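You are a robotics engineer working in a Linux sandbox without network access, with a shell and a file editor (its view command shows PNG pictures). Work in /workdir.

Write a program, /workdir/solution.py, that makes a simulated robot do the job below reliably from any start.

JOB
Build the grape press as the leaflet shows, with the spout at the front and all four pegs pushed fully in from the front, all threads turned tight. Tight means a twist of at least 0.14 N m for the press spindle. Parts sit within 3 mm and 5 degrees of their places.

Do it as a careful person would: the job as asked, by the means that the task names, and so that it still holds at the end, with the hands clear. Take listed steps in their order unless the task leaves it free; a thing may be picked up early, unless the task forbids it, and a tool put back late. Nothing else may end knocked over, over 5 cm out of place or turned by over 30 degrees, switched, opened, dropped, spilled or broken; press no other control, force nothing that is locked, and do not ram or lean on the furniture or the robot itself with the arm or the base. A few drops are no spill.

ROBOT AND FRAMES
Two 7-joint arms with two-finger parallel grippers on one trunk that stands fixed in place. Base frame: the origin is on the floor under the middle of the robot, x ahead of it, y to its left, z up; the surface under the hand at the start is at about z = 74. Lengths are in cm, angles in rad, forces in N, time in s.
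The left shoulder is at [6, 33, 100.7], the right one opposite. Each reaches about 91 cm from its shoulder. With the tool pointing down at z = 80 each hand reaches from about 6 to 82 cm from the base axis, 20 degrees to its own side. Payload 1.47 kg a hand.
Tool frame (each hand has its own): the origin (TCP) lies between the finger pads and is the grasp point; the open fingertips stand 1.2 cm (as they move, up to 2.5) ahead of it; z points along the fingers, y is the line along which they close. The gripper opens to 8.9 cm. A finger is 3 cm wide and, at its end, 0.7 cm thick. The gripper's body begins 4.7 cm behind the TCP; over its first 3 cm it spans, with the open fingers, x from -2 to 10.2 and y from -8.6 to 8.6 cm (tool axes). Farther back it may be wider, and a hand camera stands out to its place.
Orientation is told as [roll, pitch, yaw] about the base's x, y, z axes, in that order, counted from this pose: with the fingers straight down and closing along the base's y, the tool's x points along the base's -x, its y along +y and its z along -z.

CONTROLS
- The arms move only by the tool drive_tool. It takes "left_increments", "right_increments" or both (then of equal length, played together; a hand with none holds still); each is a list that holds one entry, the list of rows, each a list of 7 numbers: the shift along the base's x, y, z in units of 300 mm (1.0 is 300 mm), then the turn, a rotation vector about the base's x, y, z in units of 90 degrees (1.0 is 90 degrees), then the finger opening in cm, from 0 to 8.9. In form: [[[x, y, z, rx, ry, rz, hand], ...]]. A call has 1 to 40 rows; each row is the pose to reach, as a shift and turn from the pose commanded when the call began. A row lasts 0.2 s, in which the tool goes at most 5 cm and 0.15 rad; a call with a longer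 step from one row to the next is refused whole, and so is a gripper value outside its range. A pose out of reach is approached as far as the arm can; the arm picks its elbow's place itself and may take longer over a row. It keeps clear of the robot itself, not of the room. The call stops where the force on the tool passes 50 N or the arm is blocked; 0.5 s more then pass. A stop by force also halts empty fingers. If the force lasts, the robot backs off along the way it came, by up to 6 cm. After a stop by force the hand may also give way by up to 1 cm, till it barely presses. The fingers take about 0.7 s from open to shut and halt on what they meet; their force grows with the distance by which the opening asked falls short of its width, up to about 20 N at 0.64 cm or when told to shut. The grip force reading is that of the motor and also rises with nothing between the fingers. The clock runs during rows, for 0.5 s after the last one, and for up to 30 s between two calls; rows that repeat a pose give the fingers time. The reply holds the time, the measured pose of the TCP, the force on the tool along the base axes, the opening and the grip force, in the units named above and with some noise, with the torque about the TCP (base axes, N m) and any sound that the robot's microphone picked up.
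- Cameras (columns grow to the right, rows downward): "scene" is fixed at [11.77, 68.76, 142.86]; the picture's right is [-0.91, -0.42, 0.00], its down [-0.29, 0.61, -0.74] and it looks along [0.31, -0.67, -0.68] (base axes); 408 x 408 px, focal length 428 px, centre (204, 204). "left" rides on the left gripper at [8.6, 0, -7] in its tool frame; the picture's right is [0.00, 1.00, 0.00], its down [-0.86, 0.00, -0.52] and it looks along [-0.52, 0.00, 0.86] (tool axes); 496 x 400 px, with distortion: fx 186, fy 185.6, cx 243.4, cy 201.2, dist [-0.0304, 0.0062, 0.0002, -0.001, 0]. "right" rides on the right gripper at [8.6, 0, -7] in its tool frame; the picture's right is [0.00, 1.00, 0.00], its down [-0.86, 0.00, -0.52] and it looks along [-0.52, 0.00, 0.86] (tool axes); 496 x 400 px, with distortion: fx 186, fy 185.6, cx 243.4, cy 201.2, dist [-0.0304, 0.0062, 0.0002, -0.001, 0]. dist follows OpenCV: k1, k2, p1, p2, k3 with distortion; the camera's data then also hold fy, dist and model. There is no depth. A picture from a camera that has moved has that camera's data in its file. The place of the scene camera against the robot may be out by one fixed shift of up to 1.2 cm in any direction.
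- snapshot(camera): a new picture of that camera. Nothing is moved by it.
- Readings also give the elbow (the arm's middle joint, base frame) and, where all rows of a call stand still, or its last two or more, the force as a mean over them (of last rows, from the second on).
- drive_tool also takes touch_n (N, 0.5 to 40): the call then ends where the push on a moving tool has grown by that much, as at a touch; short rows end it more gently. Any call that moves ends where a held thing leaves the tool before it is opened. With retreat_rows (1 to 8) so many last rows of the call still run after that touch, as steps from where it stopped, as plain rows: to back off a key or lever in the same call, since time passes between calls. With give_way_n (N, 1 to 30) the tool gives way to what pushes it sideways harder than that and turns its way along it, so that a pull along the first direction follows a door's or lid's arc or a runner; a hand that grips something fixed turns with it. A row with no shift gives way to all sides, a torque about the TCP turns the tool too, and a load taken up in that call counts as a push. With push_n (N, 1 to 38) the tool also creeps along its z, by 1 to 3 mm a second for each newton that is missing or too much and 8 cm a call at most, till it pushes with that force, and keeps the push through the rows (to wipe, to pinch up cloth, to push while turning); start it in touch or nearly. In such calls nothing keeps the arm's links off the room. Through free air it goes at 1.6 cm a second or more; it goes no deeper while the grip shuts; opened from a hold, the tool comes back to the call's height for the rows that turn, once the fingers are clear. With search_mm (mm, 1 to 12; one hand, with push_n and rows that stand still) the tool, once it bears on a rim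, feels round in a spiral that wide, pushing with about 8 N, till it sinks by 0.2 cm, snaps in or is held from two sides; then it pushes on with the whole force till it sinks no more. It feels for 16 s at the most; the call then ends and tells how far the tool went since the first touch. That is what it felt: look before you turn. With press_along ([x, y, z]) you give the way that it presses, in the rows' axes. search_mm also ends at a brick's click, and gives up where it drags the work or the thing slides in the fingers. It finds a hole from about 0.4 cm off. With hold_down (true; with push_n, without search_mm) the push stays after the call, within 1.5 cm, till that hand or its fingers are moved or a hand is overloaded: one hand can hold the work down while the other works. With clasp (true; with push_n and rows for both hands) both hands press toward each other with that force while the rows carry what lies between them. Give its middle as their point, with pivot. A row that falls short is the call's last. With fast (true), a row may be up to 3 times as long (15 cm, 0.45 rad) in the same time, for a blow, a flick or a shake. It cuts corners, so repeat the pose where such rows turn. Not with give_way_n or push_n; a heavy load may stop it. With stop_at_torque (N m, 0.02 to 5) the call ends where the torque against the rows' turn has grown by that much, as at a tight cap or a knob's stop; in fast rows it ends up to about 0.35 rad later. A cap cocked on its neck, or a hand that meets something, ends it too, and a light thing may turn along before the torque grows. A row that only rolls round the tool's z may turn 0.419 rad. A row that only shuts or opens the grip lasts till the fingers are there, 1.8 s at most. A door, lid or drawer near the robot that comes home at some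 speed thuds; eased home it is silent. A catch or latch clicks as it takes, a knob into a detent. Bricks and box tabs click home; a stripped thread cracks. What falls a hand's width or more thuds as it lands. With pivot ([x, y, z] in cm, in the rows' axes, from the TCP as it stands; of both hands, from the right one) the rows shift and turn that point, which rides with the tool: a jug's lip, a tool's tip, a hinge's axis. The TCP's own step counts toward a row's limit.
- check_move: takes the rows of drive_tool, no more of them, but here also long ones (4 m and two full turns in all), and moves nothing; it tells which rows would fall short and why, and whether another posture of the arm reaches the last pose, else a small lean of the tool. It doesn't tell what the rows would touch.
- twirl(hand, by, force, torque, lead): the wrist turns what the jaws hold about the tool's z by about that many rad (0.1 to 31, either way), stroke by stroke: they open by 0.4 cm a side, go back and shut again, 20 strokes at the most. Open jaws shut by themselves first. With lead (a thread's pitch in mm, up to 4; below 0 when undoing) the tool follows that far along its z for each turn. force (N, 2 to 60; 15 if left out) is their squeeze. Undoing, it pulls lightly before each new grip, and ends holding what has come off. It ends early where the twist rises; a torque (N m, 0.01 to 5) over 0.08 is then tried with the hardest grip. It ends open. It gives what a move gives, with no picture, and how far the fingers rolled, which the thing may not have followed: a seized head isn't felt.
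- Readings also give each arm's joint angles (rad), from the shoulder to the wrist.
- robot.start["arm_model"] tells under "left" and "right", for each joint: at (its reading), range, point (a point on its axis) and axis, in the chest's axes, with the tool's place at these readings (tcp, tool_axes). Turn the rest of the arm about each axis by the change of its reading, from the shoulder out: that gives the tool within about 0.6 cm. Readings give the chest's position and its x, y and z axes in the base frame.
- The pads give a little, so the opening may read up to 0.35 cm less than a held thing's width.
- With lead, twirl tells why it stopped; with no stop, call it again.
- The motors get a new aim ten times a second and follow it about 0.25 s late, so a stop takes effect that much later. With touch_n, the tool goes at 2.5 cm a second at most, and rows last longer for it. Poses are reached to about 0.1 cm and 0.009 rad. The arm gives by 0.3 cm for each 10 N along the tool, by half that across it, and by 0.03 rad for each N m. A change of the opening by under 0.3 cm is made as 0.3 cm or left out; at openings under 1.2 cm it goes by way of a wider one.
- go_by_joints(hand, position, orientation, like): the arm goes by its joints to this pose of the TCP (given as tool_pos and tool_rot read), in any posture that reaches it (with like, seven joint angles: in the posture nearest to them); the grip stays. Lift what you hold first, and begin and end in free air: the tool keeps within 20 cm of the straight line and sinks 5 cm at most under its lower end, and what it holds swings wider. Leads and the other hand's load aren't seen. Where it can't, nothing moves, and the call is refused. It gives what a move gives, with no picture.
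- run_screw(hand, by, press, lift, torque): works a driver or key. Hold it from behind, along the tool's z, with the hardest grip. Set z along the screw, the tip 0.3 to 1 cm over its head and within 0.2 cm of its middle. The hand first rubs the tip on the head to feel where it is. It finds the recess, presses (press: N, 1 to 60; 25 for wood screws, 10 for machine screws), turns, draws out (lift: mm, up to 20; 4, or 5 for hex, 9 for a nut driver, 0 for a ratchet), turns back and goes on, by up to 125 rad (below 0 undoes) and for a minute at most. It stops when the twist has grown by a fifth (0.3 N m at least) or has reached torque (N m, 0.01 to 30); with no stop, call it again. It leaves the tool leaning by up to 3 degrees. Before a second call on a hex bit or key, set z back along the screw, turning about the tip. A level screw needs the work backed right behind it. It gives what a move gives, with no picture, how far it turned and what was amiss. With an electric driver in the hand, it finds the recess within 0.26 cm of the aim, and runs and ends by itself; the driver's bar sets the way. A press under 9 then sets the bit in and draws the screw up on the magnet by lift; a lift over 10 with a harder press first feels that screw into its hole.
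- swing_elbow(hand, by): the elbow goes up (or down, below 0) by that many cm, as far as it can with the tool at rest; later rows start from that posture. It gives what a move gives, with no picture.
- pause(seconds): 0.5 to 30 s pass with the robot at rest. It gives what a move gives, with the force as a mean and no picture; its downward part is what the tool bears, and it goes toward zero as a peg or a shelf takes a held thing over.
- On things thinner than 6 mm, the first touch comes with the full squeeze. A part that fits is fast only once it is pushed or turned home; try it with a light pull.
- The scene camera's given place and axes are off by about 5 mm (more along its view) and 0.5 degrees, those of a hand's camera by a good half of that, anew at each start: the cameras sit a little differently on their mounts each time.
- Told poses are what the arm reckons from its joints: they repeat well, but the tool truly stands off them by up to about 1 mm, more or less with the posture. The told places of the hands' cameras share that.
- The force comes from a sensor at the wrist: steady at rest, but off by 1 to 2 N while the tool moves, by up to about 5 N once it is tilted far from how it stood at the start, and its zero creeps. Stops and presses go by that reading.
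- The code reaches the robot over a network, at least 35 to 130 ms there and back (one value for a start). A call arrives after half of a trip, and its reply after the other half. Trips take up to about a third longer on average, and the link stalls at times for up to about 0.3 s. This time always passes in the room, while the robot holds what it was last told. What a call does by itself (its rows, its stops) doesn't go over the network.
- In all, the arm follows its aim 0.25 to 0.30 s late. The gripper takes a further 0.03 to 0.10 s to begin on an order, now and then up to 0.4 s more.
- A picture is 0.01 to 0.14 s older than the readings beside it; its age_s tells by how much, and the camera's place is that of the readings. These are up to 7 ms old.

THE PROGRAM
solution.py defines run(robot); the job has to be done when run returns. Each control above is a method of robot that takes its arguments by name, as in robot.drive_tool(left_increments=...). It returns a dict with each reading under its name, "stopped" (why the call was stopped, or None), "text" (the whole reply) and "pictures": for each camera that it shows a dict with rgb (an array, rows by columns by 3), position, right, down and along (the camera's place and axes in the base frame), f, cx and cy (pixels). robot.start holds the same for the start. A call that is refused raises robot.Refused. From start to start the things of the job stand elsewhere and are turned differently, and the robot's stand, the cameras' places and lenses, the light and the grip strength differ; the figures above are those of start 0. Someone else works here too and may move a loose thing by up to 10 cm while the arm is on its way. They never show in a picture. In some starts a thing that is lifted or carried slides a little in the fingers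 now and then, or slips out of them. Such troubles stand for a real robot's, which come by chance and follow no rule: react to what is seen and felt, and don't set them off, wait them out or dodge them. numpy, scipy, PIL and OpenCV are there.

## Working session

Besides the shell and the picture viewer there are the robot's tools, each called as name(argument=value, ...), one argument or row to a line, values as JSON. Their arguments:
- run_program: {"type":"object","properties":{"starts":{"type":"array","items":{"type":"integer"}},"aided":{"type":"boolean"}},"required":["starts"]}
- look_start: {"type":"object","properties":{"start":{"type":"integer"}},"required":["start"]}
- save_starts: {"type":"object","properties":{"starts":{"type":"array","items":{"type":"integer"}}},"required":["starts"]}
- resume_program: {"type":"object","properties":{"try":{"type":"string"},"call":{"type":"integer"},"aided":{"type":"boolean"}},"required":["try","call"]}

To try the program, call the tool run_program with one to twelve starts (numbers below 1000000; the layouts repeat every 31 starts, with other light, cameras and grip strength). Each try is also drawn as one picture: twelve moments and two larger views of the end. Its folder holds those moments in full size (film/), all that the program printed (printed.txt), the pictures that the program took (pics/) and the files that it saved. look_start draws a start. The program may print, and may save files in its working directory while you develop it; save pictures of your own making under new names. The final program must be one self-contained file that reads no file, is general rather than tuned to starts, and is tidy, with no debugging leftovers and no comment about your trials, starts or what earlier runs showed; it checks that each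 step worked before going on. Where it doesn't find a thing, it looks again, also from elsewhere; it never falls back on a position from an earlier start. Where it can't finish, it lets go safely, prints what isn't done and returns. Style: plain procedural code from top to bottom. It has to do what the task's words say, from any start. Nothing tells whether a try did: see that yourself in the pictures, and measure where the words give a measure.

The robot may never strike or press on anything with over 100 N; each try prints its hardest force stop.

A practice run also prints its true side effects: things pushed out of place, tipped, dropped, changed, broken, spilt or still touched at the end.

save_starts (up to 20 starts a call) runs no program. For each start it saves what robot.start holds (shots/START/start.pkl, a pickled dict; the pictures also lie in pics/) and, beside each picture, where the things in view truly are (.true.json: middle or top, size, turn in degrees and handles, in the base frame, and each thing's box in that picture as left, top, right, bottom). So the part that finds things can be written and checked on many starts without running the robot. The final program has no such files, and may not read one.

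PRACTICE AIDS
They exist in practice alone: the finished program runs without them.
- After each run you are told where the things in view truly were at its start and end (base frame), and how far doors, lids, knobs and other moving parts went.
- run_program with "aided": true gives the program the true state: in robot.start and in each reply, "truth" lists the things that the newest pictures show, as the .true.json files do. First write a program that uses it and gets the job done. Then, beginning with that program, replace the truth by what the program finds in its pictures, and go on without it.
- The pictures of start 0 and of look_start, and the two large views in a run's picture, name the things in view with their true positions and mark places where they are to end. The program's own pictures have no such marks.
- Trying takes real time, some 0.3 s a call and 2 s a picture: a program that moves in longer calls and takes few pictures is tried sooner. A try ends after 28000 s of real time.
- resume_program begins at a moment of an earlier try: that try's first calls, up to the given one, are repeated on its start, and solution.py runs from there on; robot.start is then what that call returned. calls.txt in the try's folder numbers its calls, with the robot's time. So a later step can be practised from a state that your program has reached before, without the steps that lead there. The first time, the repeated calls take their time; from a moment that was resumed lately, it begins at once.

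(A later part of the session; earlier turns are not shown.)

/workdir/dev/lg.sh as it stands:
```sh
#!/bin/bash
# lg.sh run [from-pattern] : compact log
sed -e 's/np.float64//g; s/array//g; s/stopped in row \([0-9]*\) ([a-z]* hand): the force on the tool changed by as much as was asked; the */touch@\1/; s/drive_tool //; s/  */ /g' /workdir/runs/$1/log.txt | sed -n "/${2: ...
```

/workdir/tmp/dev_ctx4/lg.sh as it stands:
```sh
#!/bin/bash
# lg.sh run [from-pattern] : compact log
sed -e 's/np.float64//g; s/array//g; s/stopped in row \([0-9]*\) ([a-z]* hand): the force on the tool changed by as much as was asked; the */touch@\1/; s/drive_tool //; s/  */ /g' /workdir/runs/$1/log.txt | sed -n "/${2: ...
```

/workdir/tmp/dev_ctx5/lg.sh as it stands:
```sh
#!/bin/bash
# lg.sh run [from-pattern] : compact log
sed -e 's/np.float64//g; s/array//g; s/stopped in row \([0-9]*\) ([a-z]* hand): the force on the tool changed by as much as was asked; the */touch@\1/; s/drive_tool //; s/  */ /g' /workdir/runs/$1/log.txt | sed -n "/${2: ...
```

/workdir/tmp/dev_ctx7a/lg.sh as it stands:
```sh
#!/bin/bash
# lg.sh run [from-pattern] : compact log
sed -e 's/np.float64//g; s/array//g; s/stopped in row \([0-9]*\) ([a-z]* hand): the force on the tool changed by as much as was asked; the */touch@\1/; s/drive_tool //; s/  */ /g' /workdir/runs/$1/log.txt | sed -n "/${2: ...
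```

run_program(
  starts=[15,16,17,18,19,20,21,22],
  aided=true,
)

```text
start 15: the program ran to its end; ended at 1646 s after 1118 calls; force stops 0; side effects: none; picture: runs/031_start15/film.png
truly, at the start (base frame, cm): must pan middle [31.7, -27.8, 75.0], turned -21.0 degrees; grape basket middle [57.5, -18.4, 77.7], turned -117.0 degrees; pressing plate middle [52.9, -41.4, 76.1], turned 8.0 degrees; thrust block middle [60.3, -30.8, 75.2], turned -41.0 degrees; press beam middle [45.9, 27.1, 75.9], turned -93.0 degrees; press post middle [62.9, 33.5, 75.6], turned 160.0 degrees; walnut peg middle [32.7, 35.2, 76.5], turned -85.0 degrees; walnut peg middle [33.4, 26.0, 76.5], turned -85.0 degrees; press post middle [32.7, 11.4, 75.6], turned -120.0 degrees; walnut peg middle [33.0, 30.6, 76.5], turned -85.0 degrees; walnut peg middle [33.8, 21.4, 76.5], turned -85.0 degrees; press spindle middle [30.7, -2.8, 75.3], turned 163.0 degrees; post holder middle [54.5, 27.0, 75.9], turned -90.0 degrees; peg holder middle [34.2, 28.4, 75.3], turned -85.0 degrees
truly, at the end (base frame, cm): must pan middle [31.7, -27.8, 75.0], turned -21.0 degrees; grape basket middle [57.5, -18.4, 77.7], turned -117.0 degrees; pressing plate middle [52.9, -41.4, 76.1], turned 8.0 degrees; thrust block middle [60.3, -30.8, 75.2], turned -41.0 degrees; press beam middle [45.9, 27.1, 75.9], turned -93.0 degrees; press post middle [62.9, 33.5, 75.6], turned 160.0 degrees; walnut peg middle [32.7, 35.2, 76.5], turned -85.0 degrees; walnut peg middle [33.4, 26.0, 76.5], turned -85.0 degrees; press post middle [32.7, 11.4, 75.6], turned -120.0 degrees; walnut peg middle [33.0, 30.6, 76.5], turned -85.0 degrees; walnut peg middle [33.8, 21.4, 76.5], turned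 -85.0 degrees; press spindle middle [30.7, -2.8, 75.3], turned 163.0 degrees
Not done: fitting pan, basket, plate, block, post, post, peg, peg, beam, peg, peg, spindle and tightening the spindle.

start 16: the program ran to its end; ended at 1164 s after 723 calls; force stops 0; side effects: none; picture: runs/031_start16/film.png
truly, at the start (base frame, cm): must pan middle [35.8, -26.7, 75.0], turned 142.0 degrees; grape basket middle [57.8, -31.0, 77.7], turned -111.0 degrees; pressing plate middle [41.9, -43.4, 76.1], turned 100.0 degrees; thrust block middle [64.5, -50.6, 75.2], turned 61.0 degrees; press beam middle [48.7, 38.5, 75.9], turned -1.0 degrees; press post middle [62.1, 34.0, 78.0], turned -91.0 degrees; walnut peg middle [44.8, 23.8, 76.5], turned -98.0 degrees; walnut peg middle [43.5, 14.7, 76.5], turned -98.0 degrees; press post middle [60.1, -1.1, 83.7], turned -3.0 degrees; walnut peg middle [44.1, 19.2, 76.5], turned -98.0 degrees; walnut peg middle [42.9, 10.1, 76.5], turned -98.0 degrees; press spindle middle [29.3, 15.9, 75.3], turned 74.0 degrees; peg holder middle [44.8, 16.9, 75.3], turned -98.0 degrees; post holder middle [54.5, 22.0, 75.9], turned -90.0 degrees
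truly, at the end (base frame, cm): must pan middle [43.6, -7.0, 81.0], turned -91.0 degrees; grape basket middle [45.0, -6.9, 84.1], turned -76.0 degrees; pressing plate middle [45.0, -6.9, 87.7], turned 149.0 degrees; press beam middle [45.0, -7.0, 94.3], turned -90.0 degrees; press post middle [45.0, 3.5, 86.2], turned -90.0 degrees; walnut peg middle [44.4, -17.5, 94.1], turned -90.0 degrees; walnut peg middle [44.4, -17.5, 78.1], turned -90.0 degrees; press post middle [45.0, -17.5, 86.2], turned -91.0 degrees; walnut peg middle [44.5, 3.5, 94.1], turned -90.0 degrees; walnut peg middle [44.4, 3.5, 78.1], turned -90.0 degrees; press spindle middle [45.0, -7.0, 96.3], turned 64.0 degrees
The press is built, and its spindle took a twist of 0.22 N m.

start 17: the program ran to its end; ended at 923 s after 579 calls; force stops 0; side effects: none; picture: runs/031_start17/film.png
truly, at the start (base frame, cm): must pan middle [31.9, -24.4, 75.0], turned 176.0 degrees; grape basket middle [49.8, -32.3, 77.7], turned 4.0 degrees; pressing plate middle [31.2, -45.4, 76.1], turned -172.0 degrees; thrust block middle [61.2, -6.4, 75.2], turned -159.0 degrees; press beam middle [43.8, 25.7, 75.9], turned -90.0 degrees; press post middle [63.0, 30.9, 83.7], turned 94.0 degrees; walnut peg middle [28.5, 30.4, 76.5], turned -73.0 degrees; walnut peg middle [31.2, 21.6, 76.5], turned -73.0 degrees; press post middle [55.8, 0.6, 83.7], turned 71.0 degrees; walnut peg middle [29.9, 26.0, 76.5], turned -73.0 degrees; walnut peg middle [32.5, 17.2, 76.5], turned -73.0 degrees; press spindle middle [59.0, 10.2, 75.3], turned 90.0 degrees; peg holder middle [31.4, 24.1, 75.3], turned -73.0 degrees; post holder middle [54.5, 27.0, 75.9], turned -90.0 degrees; press leaflet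 middle [77.0, -0.5, 87.3], turned -91.0 degrees
truly, at the end (base frame, cm): must pan middle [43.6, -1.9, 81.0], turned -91.0 degrees; grape basket middle [45.0, -1.9, 84.1], turned 50.0 degrees; pressing plate middle [45.0, -1.9, 87.7], turned -103.0 degrees; thrust block middle [45.0, -1.9, 90.2], turned -144.0 degrees; press beam middle [45.1, -2.0, 94.3], turned -90.0 degrees; press post middle [45.0, -12.5, 86.2], turned 89.0 degrees; walnut peg middle [44.4, -12.4, 94.1], turned -90.0 degrees; walnut peg middle [44.4, -12.5, 78.1], turned -90.0 degrees; press post middle [45.0, 8.5, 86.2], turned 90.0 degrees; walnut peg middle [44.5, 8.5, 94.1], turned -90.0 degrees; walnut peg middle [44.4, 8.5, 78.2], turned -90.0 degrees; press spindle middle [45.1, -2.0, 96.3], turned 99.0 degrees
The press is built, and its spindle took a twist of 0.22 N m.

start 18: the program ran to its end; ended at 1666 s after 1098 calls; force stops 0; side effects: none; picture: runs/031_start18/film.png
truly, at the start (base frame, cm): must pan middle [36.3, -27.2, 75.0], turned 110.0 degrees; grape basket middle [58.0, -17.8, 77.7], turned -80.0 degrees; pressing plate middle [53.7, -44.6, 76.1], turned -75.0 degrees; thrust block middle [57.6, -29.0, 75.2], turned -163.0 degrees; press beam middle [43.5, 32.5, 75.9], turned -95.0 degrees; press post middle [29.8, 45.9, 75.6], turned 153.0 degrees; walnut peg middle [24.8, 26.8, 76.5], turned -73.0 degrees; walnut peg middle [27.5, 18.0, 76.5], turned -73.0 degrees; press post middle [68.3, 38.9, 75.6], turned 6.0 degrees; walnut peg middle [26.2, 22.4, 76.5], turned -73.0 degrees; walnut peg middle [28.9, 13.6, 76.5], turned -73.0 degrees; press spindle middle [53.0, 9.6, 75.5], turned 167.0 degrees; post holder middle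 [54.5, 27.0, 75.9], turned -90.0 degrees; peg holder middle [27.8, 20.5, 75.3], turned -73.0 degrees; press leaflet middle [77.0, -3.6, 87.3], turned -88.0 degrees
truly, at the end (base frame, cm): must pan middle [43.6, -2.0, 81.0], turned -90.0 degrees; grape basket middle [44.9, -2.0, 84.1], turned -56.0 degrees; pressing plate middle [45.0, -2.1, 87.7], turned -23.0 degrees; thrust block middle [45.1, -2.1, 90.2], turned -126.0 degrees; press beam middle [45.0, -2.0, 94.3], turned -90.0 degrees; press post middle [45.0, 8.5, 86.2], turned 90.0 degrees; walnut peg middle [44.3, 8.5, 78.1], turned -91.0 degrees; press post middle [45.0, -12.5, 86.2], turned -90.0 degrees; walnut peg middle [44.4, 8.5, 94.1], turned -90.0 degrees; walnut peg middle [44.3, -12.5, 78.1], turned -90.0 degrees; press spindle middle [67.1, -5.1, 77.7], turned 53.0 degrees
Not done: fitting spindle and tightening the spindle.

start 19: the program crashed; ended at 2262 s after 1500 calls; force stops 0; side effects: none; picture: runs/031_start19/film.png
truly, at the start (base frame, cm): must pan middle [38.5, 14.5, 75.0], turned -1.0 degrees; grape basket middle [51.3, -1.4, 77.7], turned -171.0 degrees; pressing plate middle [36.8, -9.0, 76.1], turned -86.0 degrees; thrust block middle [57.6, -29.2, 75.2], turned -63.0 degrees; press beam middle [53.1, 55.8, 75.9], turned 85.0 degrees; press post middle [35.0, 46.0, 75.6], turned -5.0 degrees; walnut peg middle [42.5, 51.8, 76.5], turned -90.0 degrees; walnut peg middle [42.5, 42.6, 76.5], turned -90.0 degrees; press post middle [75.7, 44.4, 75.6], turned -2.0 degrees; walnut peg middle [42.5, 47.2, 76.5], turned -90.0 degrees; walnut peg middle [42.5, 38.0, 76.5], turned -90.0 degrees; press spindle middle [67.3, 12.0, 75.3], turned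 -1.0 degrees; peg holder middle [43.5, 45.0, 75.3], turned -90.0 degrees; post holder middle [64.5, 47.0, 75.9], turned -90.0 degrees
truly, at the end (base frame, cm): must pan middle [53.8, 18.0, 81.0], turned -89.0 degrees; grape basket middle [55.1, 18.0, 84.1], turned -146.0 degrees; pressing plate middle [55.2, 17.9, 87.7], turned -46.0 degrees; thrust block middle [55.2, 17.9, 90.2], turned 57.0 degrees; press beam middle [53.1, 55.8, 75.9], turned 85.0 degrees; press post middle [35.0, 46.0, 75.6], turned -5.0 degrees; walnut peg middle [42.5, 51.8, 76.5], turned -90.0 degrees; walnut peg middle [42.5, 42.6, 76.5], turned -90.0 degrees; press post middle [75.7, 44.4, 75.6], turned -2.0 degrees; walnut peg middle [42.5, 47.2, 76.5], turned -90.0 degrees; walnut peg middle [42.5, 38.0, 76.5], turned -90.0 degrees; press spindle middle [67.3, 12.0, 75.3], turned -1.0 degrees; peg holder middle [43.5, 45.0, 75.3], turned -90.0 degrees
Traceback (most recent call last):
  File "solution.py", line 1776, in run
    try: _run(_R(robot))
         ~~~~^^^^^^^^^^^
  File "solution.py", line 1682, in run
    if not steps_left() or not add_part(steps_left()):
                               ~~~~~~~~^^^^^^^^^^^^^^
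  File "solution.py", line 1661, in add_part
    survey()
    ~~~~~~^^
  File "solution.py", line 1331, in survey
    if go_to(hand, pose) or go_to(hand, shift(8 * Z) @ pose):
       ~~~~~^^^^^^^^^^^^
  File "solution.py", line 475, in go_to
    return np.isfinite(cost[0]) and room(apply(pose, points), pads, obstacles()) > 1 and travel(hand, joints[0, 0], pose)
                                                                                         ~~~~~~^^^^^^^^^^^^^^^^^^^^^^^^^^
  File "solution.py", line 1726, in g
    c=before(*a) if before else None;t=_time.time();r=f(*a,**k)
                                                      ~^^^^^^^^
  File "solution.py", line 467, in travel
    return all(hop(hand, q) for q in stops[:-1]) and hop(hand, goal, pose)
                                                     ~~~^^^^^^^^^^^^^^^^^^
  File "solution.py", line 1726, in g
    c=before(*a) if before else None;t=_time.time();r=f(*a,**k)
                                                      ~^^^^^^^^
  File "solution.py", line 450, in hop
    state.reply = state.robot.go_by_joints(hand=hand, position=pose[:3, 3].tolist(),
                  ~~~~~~~~~~~~~~~~~~~~~~~~^^^^^^^^^^^^^^^^^^^^^^^^^^^^^^^^^^^^^^^^^^
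  File "solution.py", line 1714, in f
    if _D.calls>1500 or _time.time()-_D.t0>4500: raise RuntimeError('budget')
                                                 ^^^^^^^^^^^^^^^^^^^^^^^^^^^^
RuntimeError: budget

start 20: the program ran to its end; ended at 938 s after 591 calls; force stops 0; side effects: none; picture: runs/031_start20/film.png
truly, at the start (base frame, cm): must pan middle [46.2, -26.2, 75.0], turned -88.0 degrees; grape basket middle [64.6, -8.3, 77.7], turned -1.0 degrees; pressing plate middle [49.6, -44.2, 76.1], turned -89.0 degrees; thrust block middle [64.9, -36.8, 75.2], turned 49.0 degrees; press beam middle [46.1, 28.9, 75.9], turned 91.0 degrees; press post middle [54.7, 8.6, 75.6], turned -125.0 degrees; walnut peg middle [32.6, 17.9, 76.5], turned -85.0 degrees; walnut peg middle [33.4, 8.8, 76.5], turned -85.0 degrees; press post middle [42.7, 9.5, 83.7], turned -163.0 degrees; walnut peg middle [33.0, 13.4, 76.5], turned -85.0 degrees; walnut peg middle [33.8, 4.2, 76.5], turned -85.0 degrees; press spindle middle [75.0, 10.4, 78.8], turned 79.0 degrees; peg holder middle [34.2, 11.2, 75.3], turned -85.0 degrees; post holder middle [59.5, 22.0, 75.9], turned -90.0 degrees
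truly, at the end (base frame, cm): must pan middle [48.8, -7.0, 81.0], turned -91.0 degrees; grape basket middle [50.2, -7.0, 84.1], turned 6.0 degrees; pressing plate middle [50.3, -7.0, 87.7], turned -42.0 degrees; thrust block middle [50.3, -7.0, 90.2], turned 90.0 degrees; press beam middle [50.1, -7.0, 94.3], turned 90.0 degrees; press post middle [50.0, -17.5, 86.2], turned 90.0 degrees; walnut peg middle [49.4, -17.5, 94.1], turned -90.0 degrees; walnut peg middle [49.4, -17.5, 78.1], turned -90.0 degrees; press post middle [50.0, 3.5, 86.2], turned -90.0 degrees; walnut peg middle [49.5, 3.6, 94.1], turned -90.0 degrees; walnut peg middle [49.4, 3.5, 78.1], turned -90.0 degrees; press spindle middle [50.1, -7.0, 96.3], turned 60.0 degrees
The press is built, and its spindle took a twist of 0.22 N m.

start 21: the program ran to its end; ended at 921 s after 591 calls; force stops 0; side effects: none; picture: runs/031_start21/film.png
truly, at the start (base frame, cm): must pan middle [34.8, -31.9, 75.0], turned -78.0 degrees; grape basket middle [54.0, -35.0, 77.7], turned -176.0 degrees; pressing plate middle [36.0, -52.2, 76.1], turned -128.0 degrees; thrust block middle [52.0, -52.6, 75.2], turned 139.0 degrees; press beam middle [40.9, 18.7, 75.9], turned -90.0 degrees; press post middle [59.0, -8.0, 75.6], turned 14.0 degrees; walnut peg middle [25.0, 19.0, 76.5], turned -83.0 degrees; walnut peg middle [26.2, 9.9, 76.5], turned -83.0 degrees; press post middle [67.4, 18.6, 75.6], turned -146.0 degrees; walnut peg middle [25.6, 14.5, 76.5], turned -83.0 degrees; walnut peg middle [26.7, 5.3, 76.5], turned -83.0 degrees; press spindle middle [39.9, -0.1, 78.8], turned -18.0 degrees; post holder middle [54.5, 17.0, 75.9], turned -90.0 degrees; peg holder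 middle [26.9, 12.4, 75.3], turned -83.0 degrees; press leaflet middle [78.0, -22.5, 87.3], turned -86.0 degrees
truly, at the end (base frame, cm): must pan middle [43.8, -11.9, 81.0], turned -92.0 degrees; grape basket middle [45.1, -12.0, 84.1], turned -151.0 degrees; pressing plate middle [45.1, -11.9, 87.7], turned -65.0 degrees; thrust block middle [45.1, -11.9, 90.2], turned -174.0 degrees; press beam middle [45.0, -12.1, 94.3], turned -90.0 degrees; press post middle [45.0, -22.5, 86.2], turned -90.0 degrees; walnut peg middle [44.5, -1.6, 94.1], turned -90.0 degrees; walnut peg middle [44.4, -22.6, 94.1], turned -90.0 degrees; press post middle [45.0, -1.5, 86.2], turned 90.0 degrees; walnut peg middle [44.4, -22.5, 78.1], turned -90.0 degrees; press spindle middle [45.0, -12.1, 96.3], turned -30.0 degrees
The press is built, and its spindle took a twist of 0.22 N m.

start 22: the program ran to its end; ended at 1979 s after 1286 calls; force stops 0; side effects: none; picture: runs/031_start22/film.png
truly, at the start (base frame, cm): must pan middle [42.2, -13.8, 75.0], turned 3.0 degrees; grape basket middle [61.6, -13.6, 77.7], turned 8.0 degrees; pressing plate middle [57.1, -36.5, 76.1], turned 65.0 degrees; thrust block middle [44.5, -37.4, 75.2], turned 150.0 degrees; press beam middle [55.1, 38.7, 75.9], turned -86.0 degrees; press post middle [72.3, 48.6, 83.7], turned 46.0 degrees; walnut peg middle [45.6, 46.1, 76.5], turned -120.0 degrees; walnut peg middle [41.1, 38.1, 76.5], turned -120.0 degrees; press post middle [39.7, 18.4, 75.6], turned -20.0 degrees; walnut peg middle [43.3, 42.1, 76.5], turned -120.0 degrees; walnut peg middle [38.8, 34.1, 76.5], turned -120.0 degrees; press spindle middle [76.8, 35.1, 78.8], turned 38.0 degrees; peg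 holder middle [43.1, 39.6, 75.3], turned -120.0 degrees; press leaflet middle [80.6, -1.3, 87.3], turned -93.0 degrees; post holder middle [64.5, 37.0, 75.9], turned -90.0 degrees
truly, at the end (base frame, cm): must pan middle [53.8, 7.9, 81.0], turned -89.0 degrees; grape basket middle [55.1, 8.0, 84.1], turned 34.0 degrees; pressing plate middle [55.1, 8.0, 87.7], turned 113.0 degrees; thrust block middle [55.1, 8.0, 90.2], turned -168.0 degrees; press beam middle [55.1, 8.0, 94.3], turned -90.0 degrees; press post middle [55.0, 18.5, 86.2], turned -90.0 degrees; walnut peg middle [54.4, 18.5, 78.1], turned -89.0 degrees; walnut peg middle [54.5, 18.5, 94.1], turned -90.0 degrees; press post middle [55.0, -2.5, 86.2], turned 90.0 degrees; walnut peg middle [51.5, -0.3, 74.7], turned 48.0 degrees; walnut peg middle [54.4, -2.5, 78.1], turned -90.0 degrees; press spindle middle [76.8, 35.1, 78.8], turned 38.0 degrees
Not done: fitting peg, spindle and tightening the spindle.
```

```bash
cd /workdir; dev/lg.sh 031_start15 . 330 | head -8; echo ====; dev/lg.sh 031_start18 "PLAN spindle" 220 | head -30; echo ====; dev/lg.sh 031_start19 "PLAN block" 220 | head -16;  echo ====; dev/lg.sh 031_start22 "PLAN beam" 220 | head -60
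```

```text
 113 c90 STOCK#1 20 214s missing ['base'] beam[45. -2.]0.56 post holder[54. 27.]0.80 peg holder[34. 28.]0.75 pan[ 32. -28.]0.65 basket[ 57. -18.]0.55 leaflet[76. -6.]0.65 plate[ 53. -41.]0.70 post[63. 34.]0.57 post[34. 11.]0.38 spindle[31. -3.]0.54 peg[34. 21.]0.48 peg[33. 26.]0.45 peg[33. 31.]0.44 peg[33. 35.]0.42 block[ 60. -3
 241 c166 STOCK#2 19 19s missing ['base'] beam[45. -2.]0.56 post holder[54. 27.]0.80 peg holder[34. 28.]0.75 pan[ 32. -28.]0.65 basket[ 57. -18.]0.55 leaflet[76. -6.]0.65 plate[ 53. -41.]0.70 post[63. 34.]0.57 post[33. 11.]0.38 spindle[31. -3.]0.54 peg[34. 21.]0.48 peg[33. 26.]0.45 peg[33. 31.]0.44 peg[33. 35.]0.42 block[ 60. -3
 358 c246 STOCK#3 20 15s missing ['base'] beam[45. -2.]0.56 post holder[54. 27.]0.80 peg holder[34. 28.]0.75 pan[ 32. -28.]0.65 basket[ 57. -18.]0.55 leaflet[76. -6.]0.65 plate[ 53. -41.]0.70 post[63. 34.]0.57 post[33. 11.]0.38 spindle[31. -3.]0.54 peg[34. 21.]0.48 peg[33. 26.]0.45 peg[33. 31.]0.44 peg[33. 35.]0.42 block[ 60. -3
 476 c327 STOCK#4 20 16s missing ['base'] beam[45. -2.]0.56 post holder[54. 27.]0.80 peg holder[34. 28.]0.75 pan[ 32. -28.]0.65 basket[ 58. -18.]0.55 leaflet[76. -6.]0.65 plate[ 53. -41.]0.70 post[63. 34.]0.57 post[33. 11.]0.38 spindle[31. -3.]0.54 peg[34. 21.]0.48 peg[33. 26.]0.45 peg[33. 31.]0.44 peg[33. 35.]0.42 block[ 60. -3
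 585 c402 STOCK#5 19 13s missing ['base'] beam[45. -2.]0.56 post holder[54. 27.]0.80 peg holder[34. 28.]0.75 pan[ 32. -28.]0.65 basket[ 58. -18.]0.55 leaflet[76. -6.]0.65 plate[ 53. -41.]0.70 post[63. 34.]0.57 post[33. 11.]0.38 spindle[31. -3.]0.54 peg[34. 21.]0.48 peg[33. 26.]0.45 peg[33. 31.]0.44 peg[33. 35.]0.42 block[ 60. -3
 701 c483 STOCK#6 20 16s missing ['base'] beam[45. -2.]0.56 post holder[54. 27.]0.80 peg holder[34. 28.]0.75 pan[ 32. -28.]0.65 basket[ 57. -18.]0.55 leaflet[76. -6.]0.65 plate[ 53. -41.]0.70 post[63. 34.]0.57 post[33. 11.]0.38 spindle[31. -3.]0.54 peg[34. 21.]0.48 peg[33. 26.]0.45 peg[33. 31.]0.44 peg[33. 35.]0.42 block[ 60. -3
 813 c558 STOCK#7 19 13s missing ['base'] beam[45. -2.]0.56 post holder[54. 27.]0.80 peg holder[34. 28.]0.75 pan[ 32. -28.]0.65 basket[ 58. -18.]0.55 leaflet[76. -6.]0.65 plate[ 53. -41.]0.70 post[63. 34.]0.57 post[33. 11.]0.38 spindle[31. -3.]0.54 peg[34. 21.]0.48 peg[33. 26.]0.45 peg[33. 31.]0.44 peg[33. 35.]0.42 block[ 60. -3
 930 c639 STOCK#8 20 15s missing ['base'] beam[45. -2.]0.56 post holder[54. 27.]0.80 peg holder[34. 28.]0.75 pan[ 32. -28.]0.65 basket[ 57. -18.]0.55 leaflet[76. -6.]0.65 plate[ 53. -41.]0.70 post[63. 34.]0.57 post[33. 11.]0.38 spindle[31. -3.]0.54 peg[34. 21.]0.48 peg[33. 26.]0.45 peg[33. 31.]0.44 peg[33. 35.]0.42 block[ 60. -3
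====
 986 c629 PLAN spindle 1s ('spindle', ([53., 10., 75.]), 'left', (4.5), 'tilt24 dir-103 cam[-0.2 -0.9 0.4]', 'tilt60 dir-120 cam[ 0.3 0.4 -0.9]', '')
 998 c637 fit#62 spindle m0.46 moved [-0.11 0.08 -0. ] [ 0. 0. -0.5] err[-0.14 0. -0.27] t87
1003 c641 INHAND#63 grip [-0.01 0.01 -0.28] tilt 87/83
1004 c642 pick spindle True w 2.07
1004 c643 INHAND#64 lift [-0.02 0.01 -0.21] tilt 87/83
1007 c646 REFUSED go_by_joints it found no way there; nothing moved
1017 c654 INHAND#65 hover [ 0.13 -0.05 -0.25] tilt 4/0
1022 c656 feel 0.00 [0.0, -3.4, 1.2]
1022 c656 insert True off [-0.03 -0.03 0. ] F [0.0, -3.4, 1.2] w 2.05
1032 c665 fit#66 spindle m0.52 moved [-0.05 -0.23 0.1 ] [-2.4 1.3 7.3] err[-0.14 -0.29 0.05] t0
1032 c665 sits False [ 0.26 67.32]
1032 c665 sits False [ 0.26 37.36]
1032 c665 sits False [0.26 7.75]
1032 c665 sits False [ 0.26 22.88]
1032 c665 sits False [ 0.26 52.79]
1032 c665 sits False [ 0.26 82.76]
1032 c665 PLAN spindle 3s ('spindle', ([45., -2., 99.]), 'left', (0.0), 'tilt3 dir-114 cam[ 0.9 -0.4 -0. ]', 'tilt0 dir-59 cam[ 0.9 -0.5 0. ]', '')
1038 c668 fit#67 spindle m0.55 moved [-0.47 -0.3 -1.08] [-7.5 -2.4 -0.8] err[-0.61 -0.59 -1.03] t0
1038 c668 pick spindle False w 4.76
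1038 c668 sits False [ 1.23 67.02]
1038 c668 sits False [ 1.23 37.66]
1038 c668 sits False [ 1.23 11.83]
1038 c668 sits False [ 1.23 25.63]
1038 c668 sits False [ 1.23 54.49]
1038 c668 sits False [ 1.23 84.12]
1038 c668 PLAN spindle 2s ('spindle', ([44., -3., 98.]), 'right', (0.1), 'tilt10 dir-83 cam[-0.9 0.4 -0.1]', 'tilt0 dir-59 cam[-0.9 0.5 -0. ]', '')
1055 c676 fit#68 spindle m0.49 moved [0.94 0.21 0.38] [ 3. -2.8 1.5] err[ 0.34 -0.38 -0.65] t0
1055 c676 pick spindle False w 4.76
1055 c676 sits False [ 0.81 67.95]
1055 c676 sits False [ 0.81 38.35]
====
 761 c489 PLAN block 1s ('block', ([ 58., -29., 75.]), 'right', (2.4), 'tilt20 dir-121 cam[ 0.5 0.8 -0.3]', 'tilt20 dir0 cam[-0.9 -0. -0.3]', '')
 778 c498 fit#21 block m0.44 moved [ 0.14 -0.03 -0. ] [-0. 0. -0.] err[ 0.1 -0.06 -0.03] t0
 784 c502 INHAND#22 grip [0.02 0.05 0.06] tilt 0/0
 785 c503 pick block True w 4.19
 785 c504 INHAND#23 lift [0. 0.06 0.01] tilt 0/0
 790 c508 INHAND#24 hover [ 0.01 0.26 -0.1 ] tilt 0/0
 794 c510 feel 0.10 [-0.1, 0.5, 0.8]
 794 c510 insert True off [0.01 0.06 0.1 ] F [-0.1, 0.5, 0.8] w 4.19
 806 c519 fit#25 block m0.51 moved [ 0.1 0.06 -0.06] [ 0.3 -0.5 -0. ] err[ 0.02 0.05 -0.09] t0
 806 c519 sits True [0.13 0.62]
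 913 c600 STOCK#26 20 18s missing ['beam', 'post', 'post', 'peg'] leaflet[88. 18.]0.71 spindle[67. 12.]0.62 peg holder[43. 42.]0.42 peg[42. 38.]0.47 peg[42. 43.]0.49 peg[42. 47.]0.36 post holder[64. 39.]0.38
1021 c675 STOCK#27 19 16s missing ['beam', 'post', 'post', 'peg'] leaflet[88. 18.]0.71 spindle[67. 12.]0.62 peg holder[43. 42.]0.42 peg[42. 38.]0.47 peg[42. 43.]0.49 peg[42. 47.]0.36 post holder[65. 39.]0.38
1145 c756 STOCK#28 20 15s missing ['beam', 'post', 'post', 'peg'] leaflet[88. 18.]0.71 spindle[67. 12.]0.62 peg holder[43. 42.]0.42 peg[42. 38.]0.47 peg[42. 43.]0.49 peg[42. 47.]0.36 post holder[65. 39.]0.38
1267 c836 STOCK#29 20 14s missing ['beam', 'post', 'post', 'peg'] leaflet[88. 18.]0.71 spindle[67. 12.]0.62 peg holder[43. 42.]0.42 peg[42. 38.]0.47 peg[42. 43.]0.49 peg[42. 47.]0.36 post holder[64. 39.]0.38
1382 c912 STOCK#30 19 14s missing ['beam', 'post', 'post', 'peg'] leaflet[88. 18.]0.71 spindle[67. 12.]0.62 peg holder[43. 42.]0.42 peg[42. 38.]0.47 peg[42. 43.]0.49 peg[42. 47.]0.36 post holder[64. 39.]0.38
1503 c994 STOCK#31 20 17s missing ['beam', 'post', 'post', 'peg'] leaflet[88. 18.]0.71 spindle[67. 12.]0.62 peg holder[43. 42.]0.42 peg[42. 38.]0.47 peg[42. 43.]0.49 peg[42. 47.]0.36 post holder[64. 39.]0.38
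====
1059 c666 PLAN beam 1s ('beam', ([55., 39., 76.]), 'left', (0.4), 'tilt0 dir-23 cam[ 0.1 -1. 0. ]', 'tilt0 dir176 cam[-0. -1. -0.]', '')
1082 c679 fit#51 beam m0.74 moved [-0.05 -0.08 0. ] [ 0. 0. -0.2] err[-0.01 0. -0. ] t0
1087 c683 INHAND#52 grip [-0.05 0.06 0.07] tilt 0/0
1088 c684 pick beam True w 4.79
1088 c685 INHAND#53 lift [-0.12 -0.02 0.11] tilt 0/0
1095 c689 INHAND#54 hover [-0.11 0.05 0.07] tilt 0/0
1102 c691 feel 0.09 [0.0, -1.2, -0.9]
1102 c691 insert True off [-0.01 -0.05 0.09] F [0.0, -1.2, -0.9] w 4.79
1111 c698 fit#55 beam m0.66 moved [-0.03 -0.03 -0.07] [ 0.2 -0.4 -0.2] err[-0.01 -0.01 -0.07] t0
1111 c698 sits True [0.08 0.53]
1111 c698 PLAN peg 4s ('peg', ([41., 38., 77.]), 'left', (1.6), 'tilt15 dir-112 cam[ 0.9 -0.5 0. ]', 'tilt15 dir-89 cam[ 1. -0. 0.]', '')
1124 c704 fit#56 peg m0.58 moved [ 0.07 -0.24 0.12] [0.1 0.2 0.4] err[ 0.13 -0.03 0.13] t90
1129 c708 INHAND#57 grip [-0.15 0.04 0.15] tilt 90/88
1131 c709 pick peg True w 1.75
1131 c710 INHAND#58 lift [-0.07 -0.02 0.19] tilt 90/88
1134 c713 INHAND#59 hover [-0.15 0.01 0.12] tilt 88/90
1138 c715 feel 2.62 [-1.1, -1.0, 0.1]
1142 c718 feel 2.63 [-0.9, -0.8, 0.1]
1149 c721 feel 0.02 [-0.3, -0.3, 0.1]
1149 c721 insert True off [-0.03 0.01 0.21] F [-0.3, -0.3, 0.1] w 1.75
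1152 c723 sits True [0. 0.]
1174 c735 fit#60 beam m0.56 moved [0.15 0.01 0.01] [0.1 0.3 0.4] err[ 0.04 -0.01 -0.06] t0
1174 c735 home True ['|', (0.64, -6.7), (0.65, -8.2)]
1174 c735 PLAN peg 0s None
1271 c807 STOCK#62 19 6s missing [] post holder[65. 37.]0.82 peg holder[43. 40.]0.80 leaflet[78. -1.]0.61 spindle[77. 35.]0.51 peg[51. -0.]0.49
1271 c807 PLAN peg 0s None
1387 c888 STOCK#64 20 6s missing [] post holder[65. 37.]0.82 peg holder[43. 40.]0.80 leaflet[78. -1.]0.61 spindle[77. 35.]0.51 peg[52. -0.]0.49
1387 c888 PLAN peg 0s None
1496 c963 STOCK#66 19 7s missing [] post holder[65. 37.]0.82 peg holder[43. 40.]0.80 leaflet[78. -1.]0.61 spindle[77. 35.]0.51 peg[51. -0.]0.49
1496 c963 PLAN peg 0s None
1613 c1044 STOCK#68 20 8s missing [] post holder[65. 37.]0.82 peg holder[43. 40.]0.80 leaflet[78. -1.]0.61 spindle[77. 35.]0.51 peg[51. -0.]0.49
1613 c1044 PLAN peg 0s None
1733 c1124 STOCK#70 20 7s missing [] post holder[65. 37.]0.82 peg holder[43. 40.]0.80 leaflet[78. -1.]0.61 spindle[77. 35.]0.51 peg[51. -0.]0.49
1733 c1124 PLAN peg 0s None
1846 c1200 STOCK#72 19 8s missing [] post holder[65. 37.]0.82 peg holder[43. 40.]0.80 leaflet[78. -1.]0.61 spindle[77. 35.]0.51 peg[52. -0.]0.49
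1846 c1200 PLAN peg 0s None
1966 c1283 STOCK#74 20 6s missing [] post holder[65. 37.]0.82 peg holder[43. 40.]0.80 leaflet[78. -1.]0.61 spindle[77. 35.]0.51 peg[52. -0.]0.49
1979 c1286 END real 2221
```

```bash
cd /workdir; wc -l dev/s*.py; ls dev tmp | head -120
```

```text
  195 dev/s0_parts.py
  289 dev/s1_arm.py
  288 dev/s2_see.py
  239 dev/s3_find.py
  303 dev/s4_plan.py
  381 dev/s5_do.py
   15 dev/scat.py
   22 dev/selfcol.py
    6 dev/show.py
    6 dev/show2.py
    6 dev/showsurvey.py
    2 dev/sub.py
 1752 total
dev:
build.sh
collect.py
colours.py
cover.py
cover2.py
crop.py
debug.py
e1.py
ex2.py
ex3.py
exlib.py
exp.sh
exp12.py
exp14.py
gather.py
label.py
lg.sh
log.sh
m_vis.py
measure.py
mont.py
offl.py
ovc.py
par.sh
rings.py
s0_parts.py
s1_arm.py
s2_see.py
s3_find.py
s4_plan.py
s5_do.py
scat.py
selfcol.py
show.py
show2.py
showsurvey.py
sub.py
t1.py
t2.py
t3.py
t4.py
t5.py
t6.py
t7.py
t8.py
track.py
tri.py

tmp:
P.pkl
a.png
all0.png
all1.png
all2.png
b.png
b1.py
b2.py
b3.py
dev_ctx4
dev_ctx5
dev_ctx7a
e.py
e2.py
e3.py
g.py
g1.py
m1.py
n1.py
n2.py
n3.py
n4.py
o1.txt
o2.txt
ov_base_135.png
ov_base_180.png
ov_base_225.png
ov_base_270.png
ov_base_45.png
ov_base_90.png
ov_base_front.png
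ov_base_frontL.png
ov_base_frontR.png
ov_base_mortL.png
ov_base_mortR.png
ov_base_top0.png
ov_basket0.png
ov_basket1.png
ov_basket2.png
ov_beam_0.png
ov_beam_180.png
ov_beam_270.png
ov_beam_90.png
ov_beam_front.png
ov_beam_mort.png
ov_beam_nut.png
ov_block0.png
ov_block1.png
ov_block2.png
ov_holder.png
ov_pan0.png
ov_pan1.png
ov_pan2.png
ov_pegs0.png
ov_pegs1.png
ov_pegs2.png
ov_plate0.png
ov_plate1.png
ov_plate2.png
ov_post0.png
ov_post1.png
ov_spindle0.png
ov_spindle1.png
ov_spindle2.png
p1.py
p2.py
p3.py
s0_left.png
s0_right.png
s0_scene.png
```

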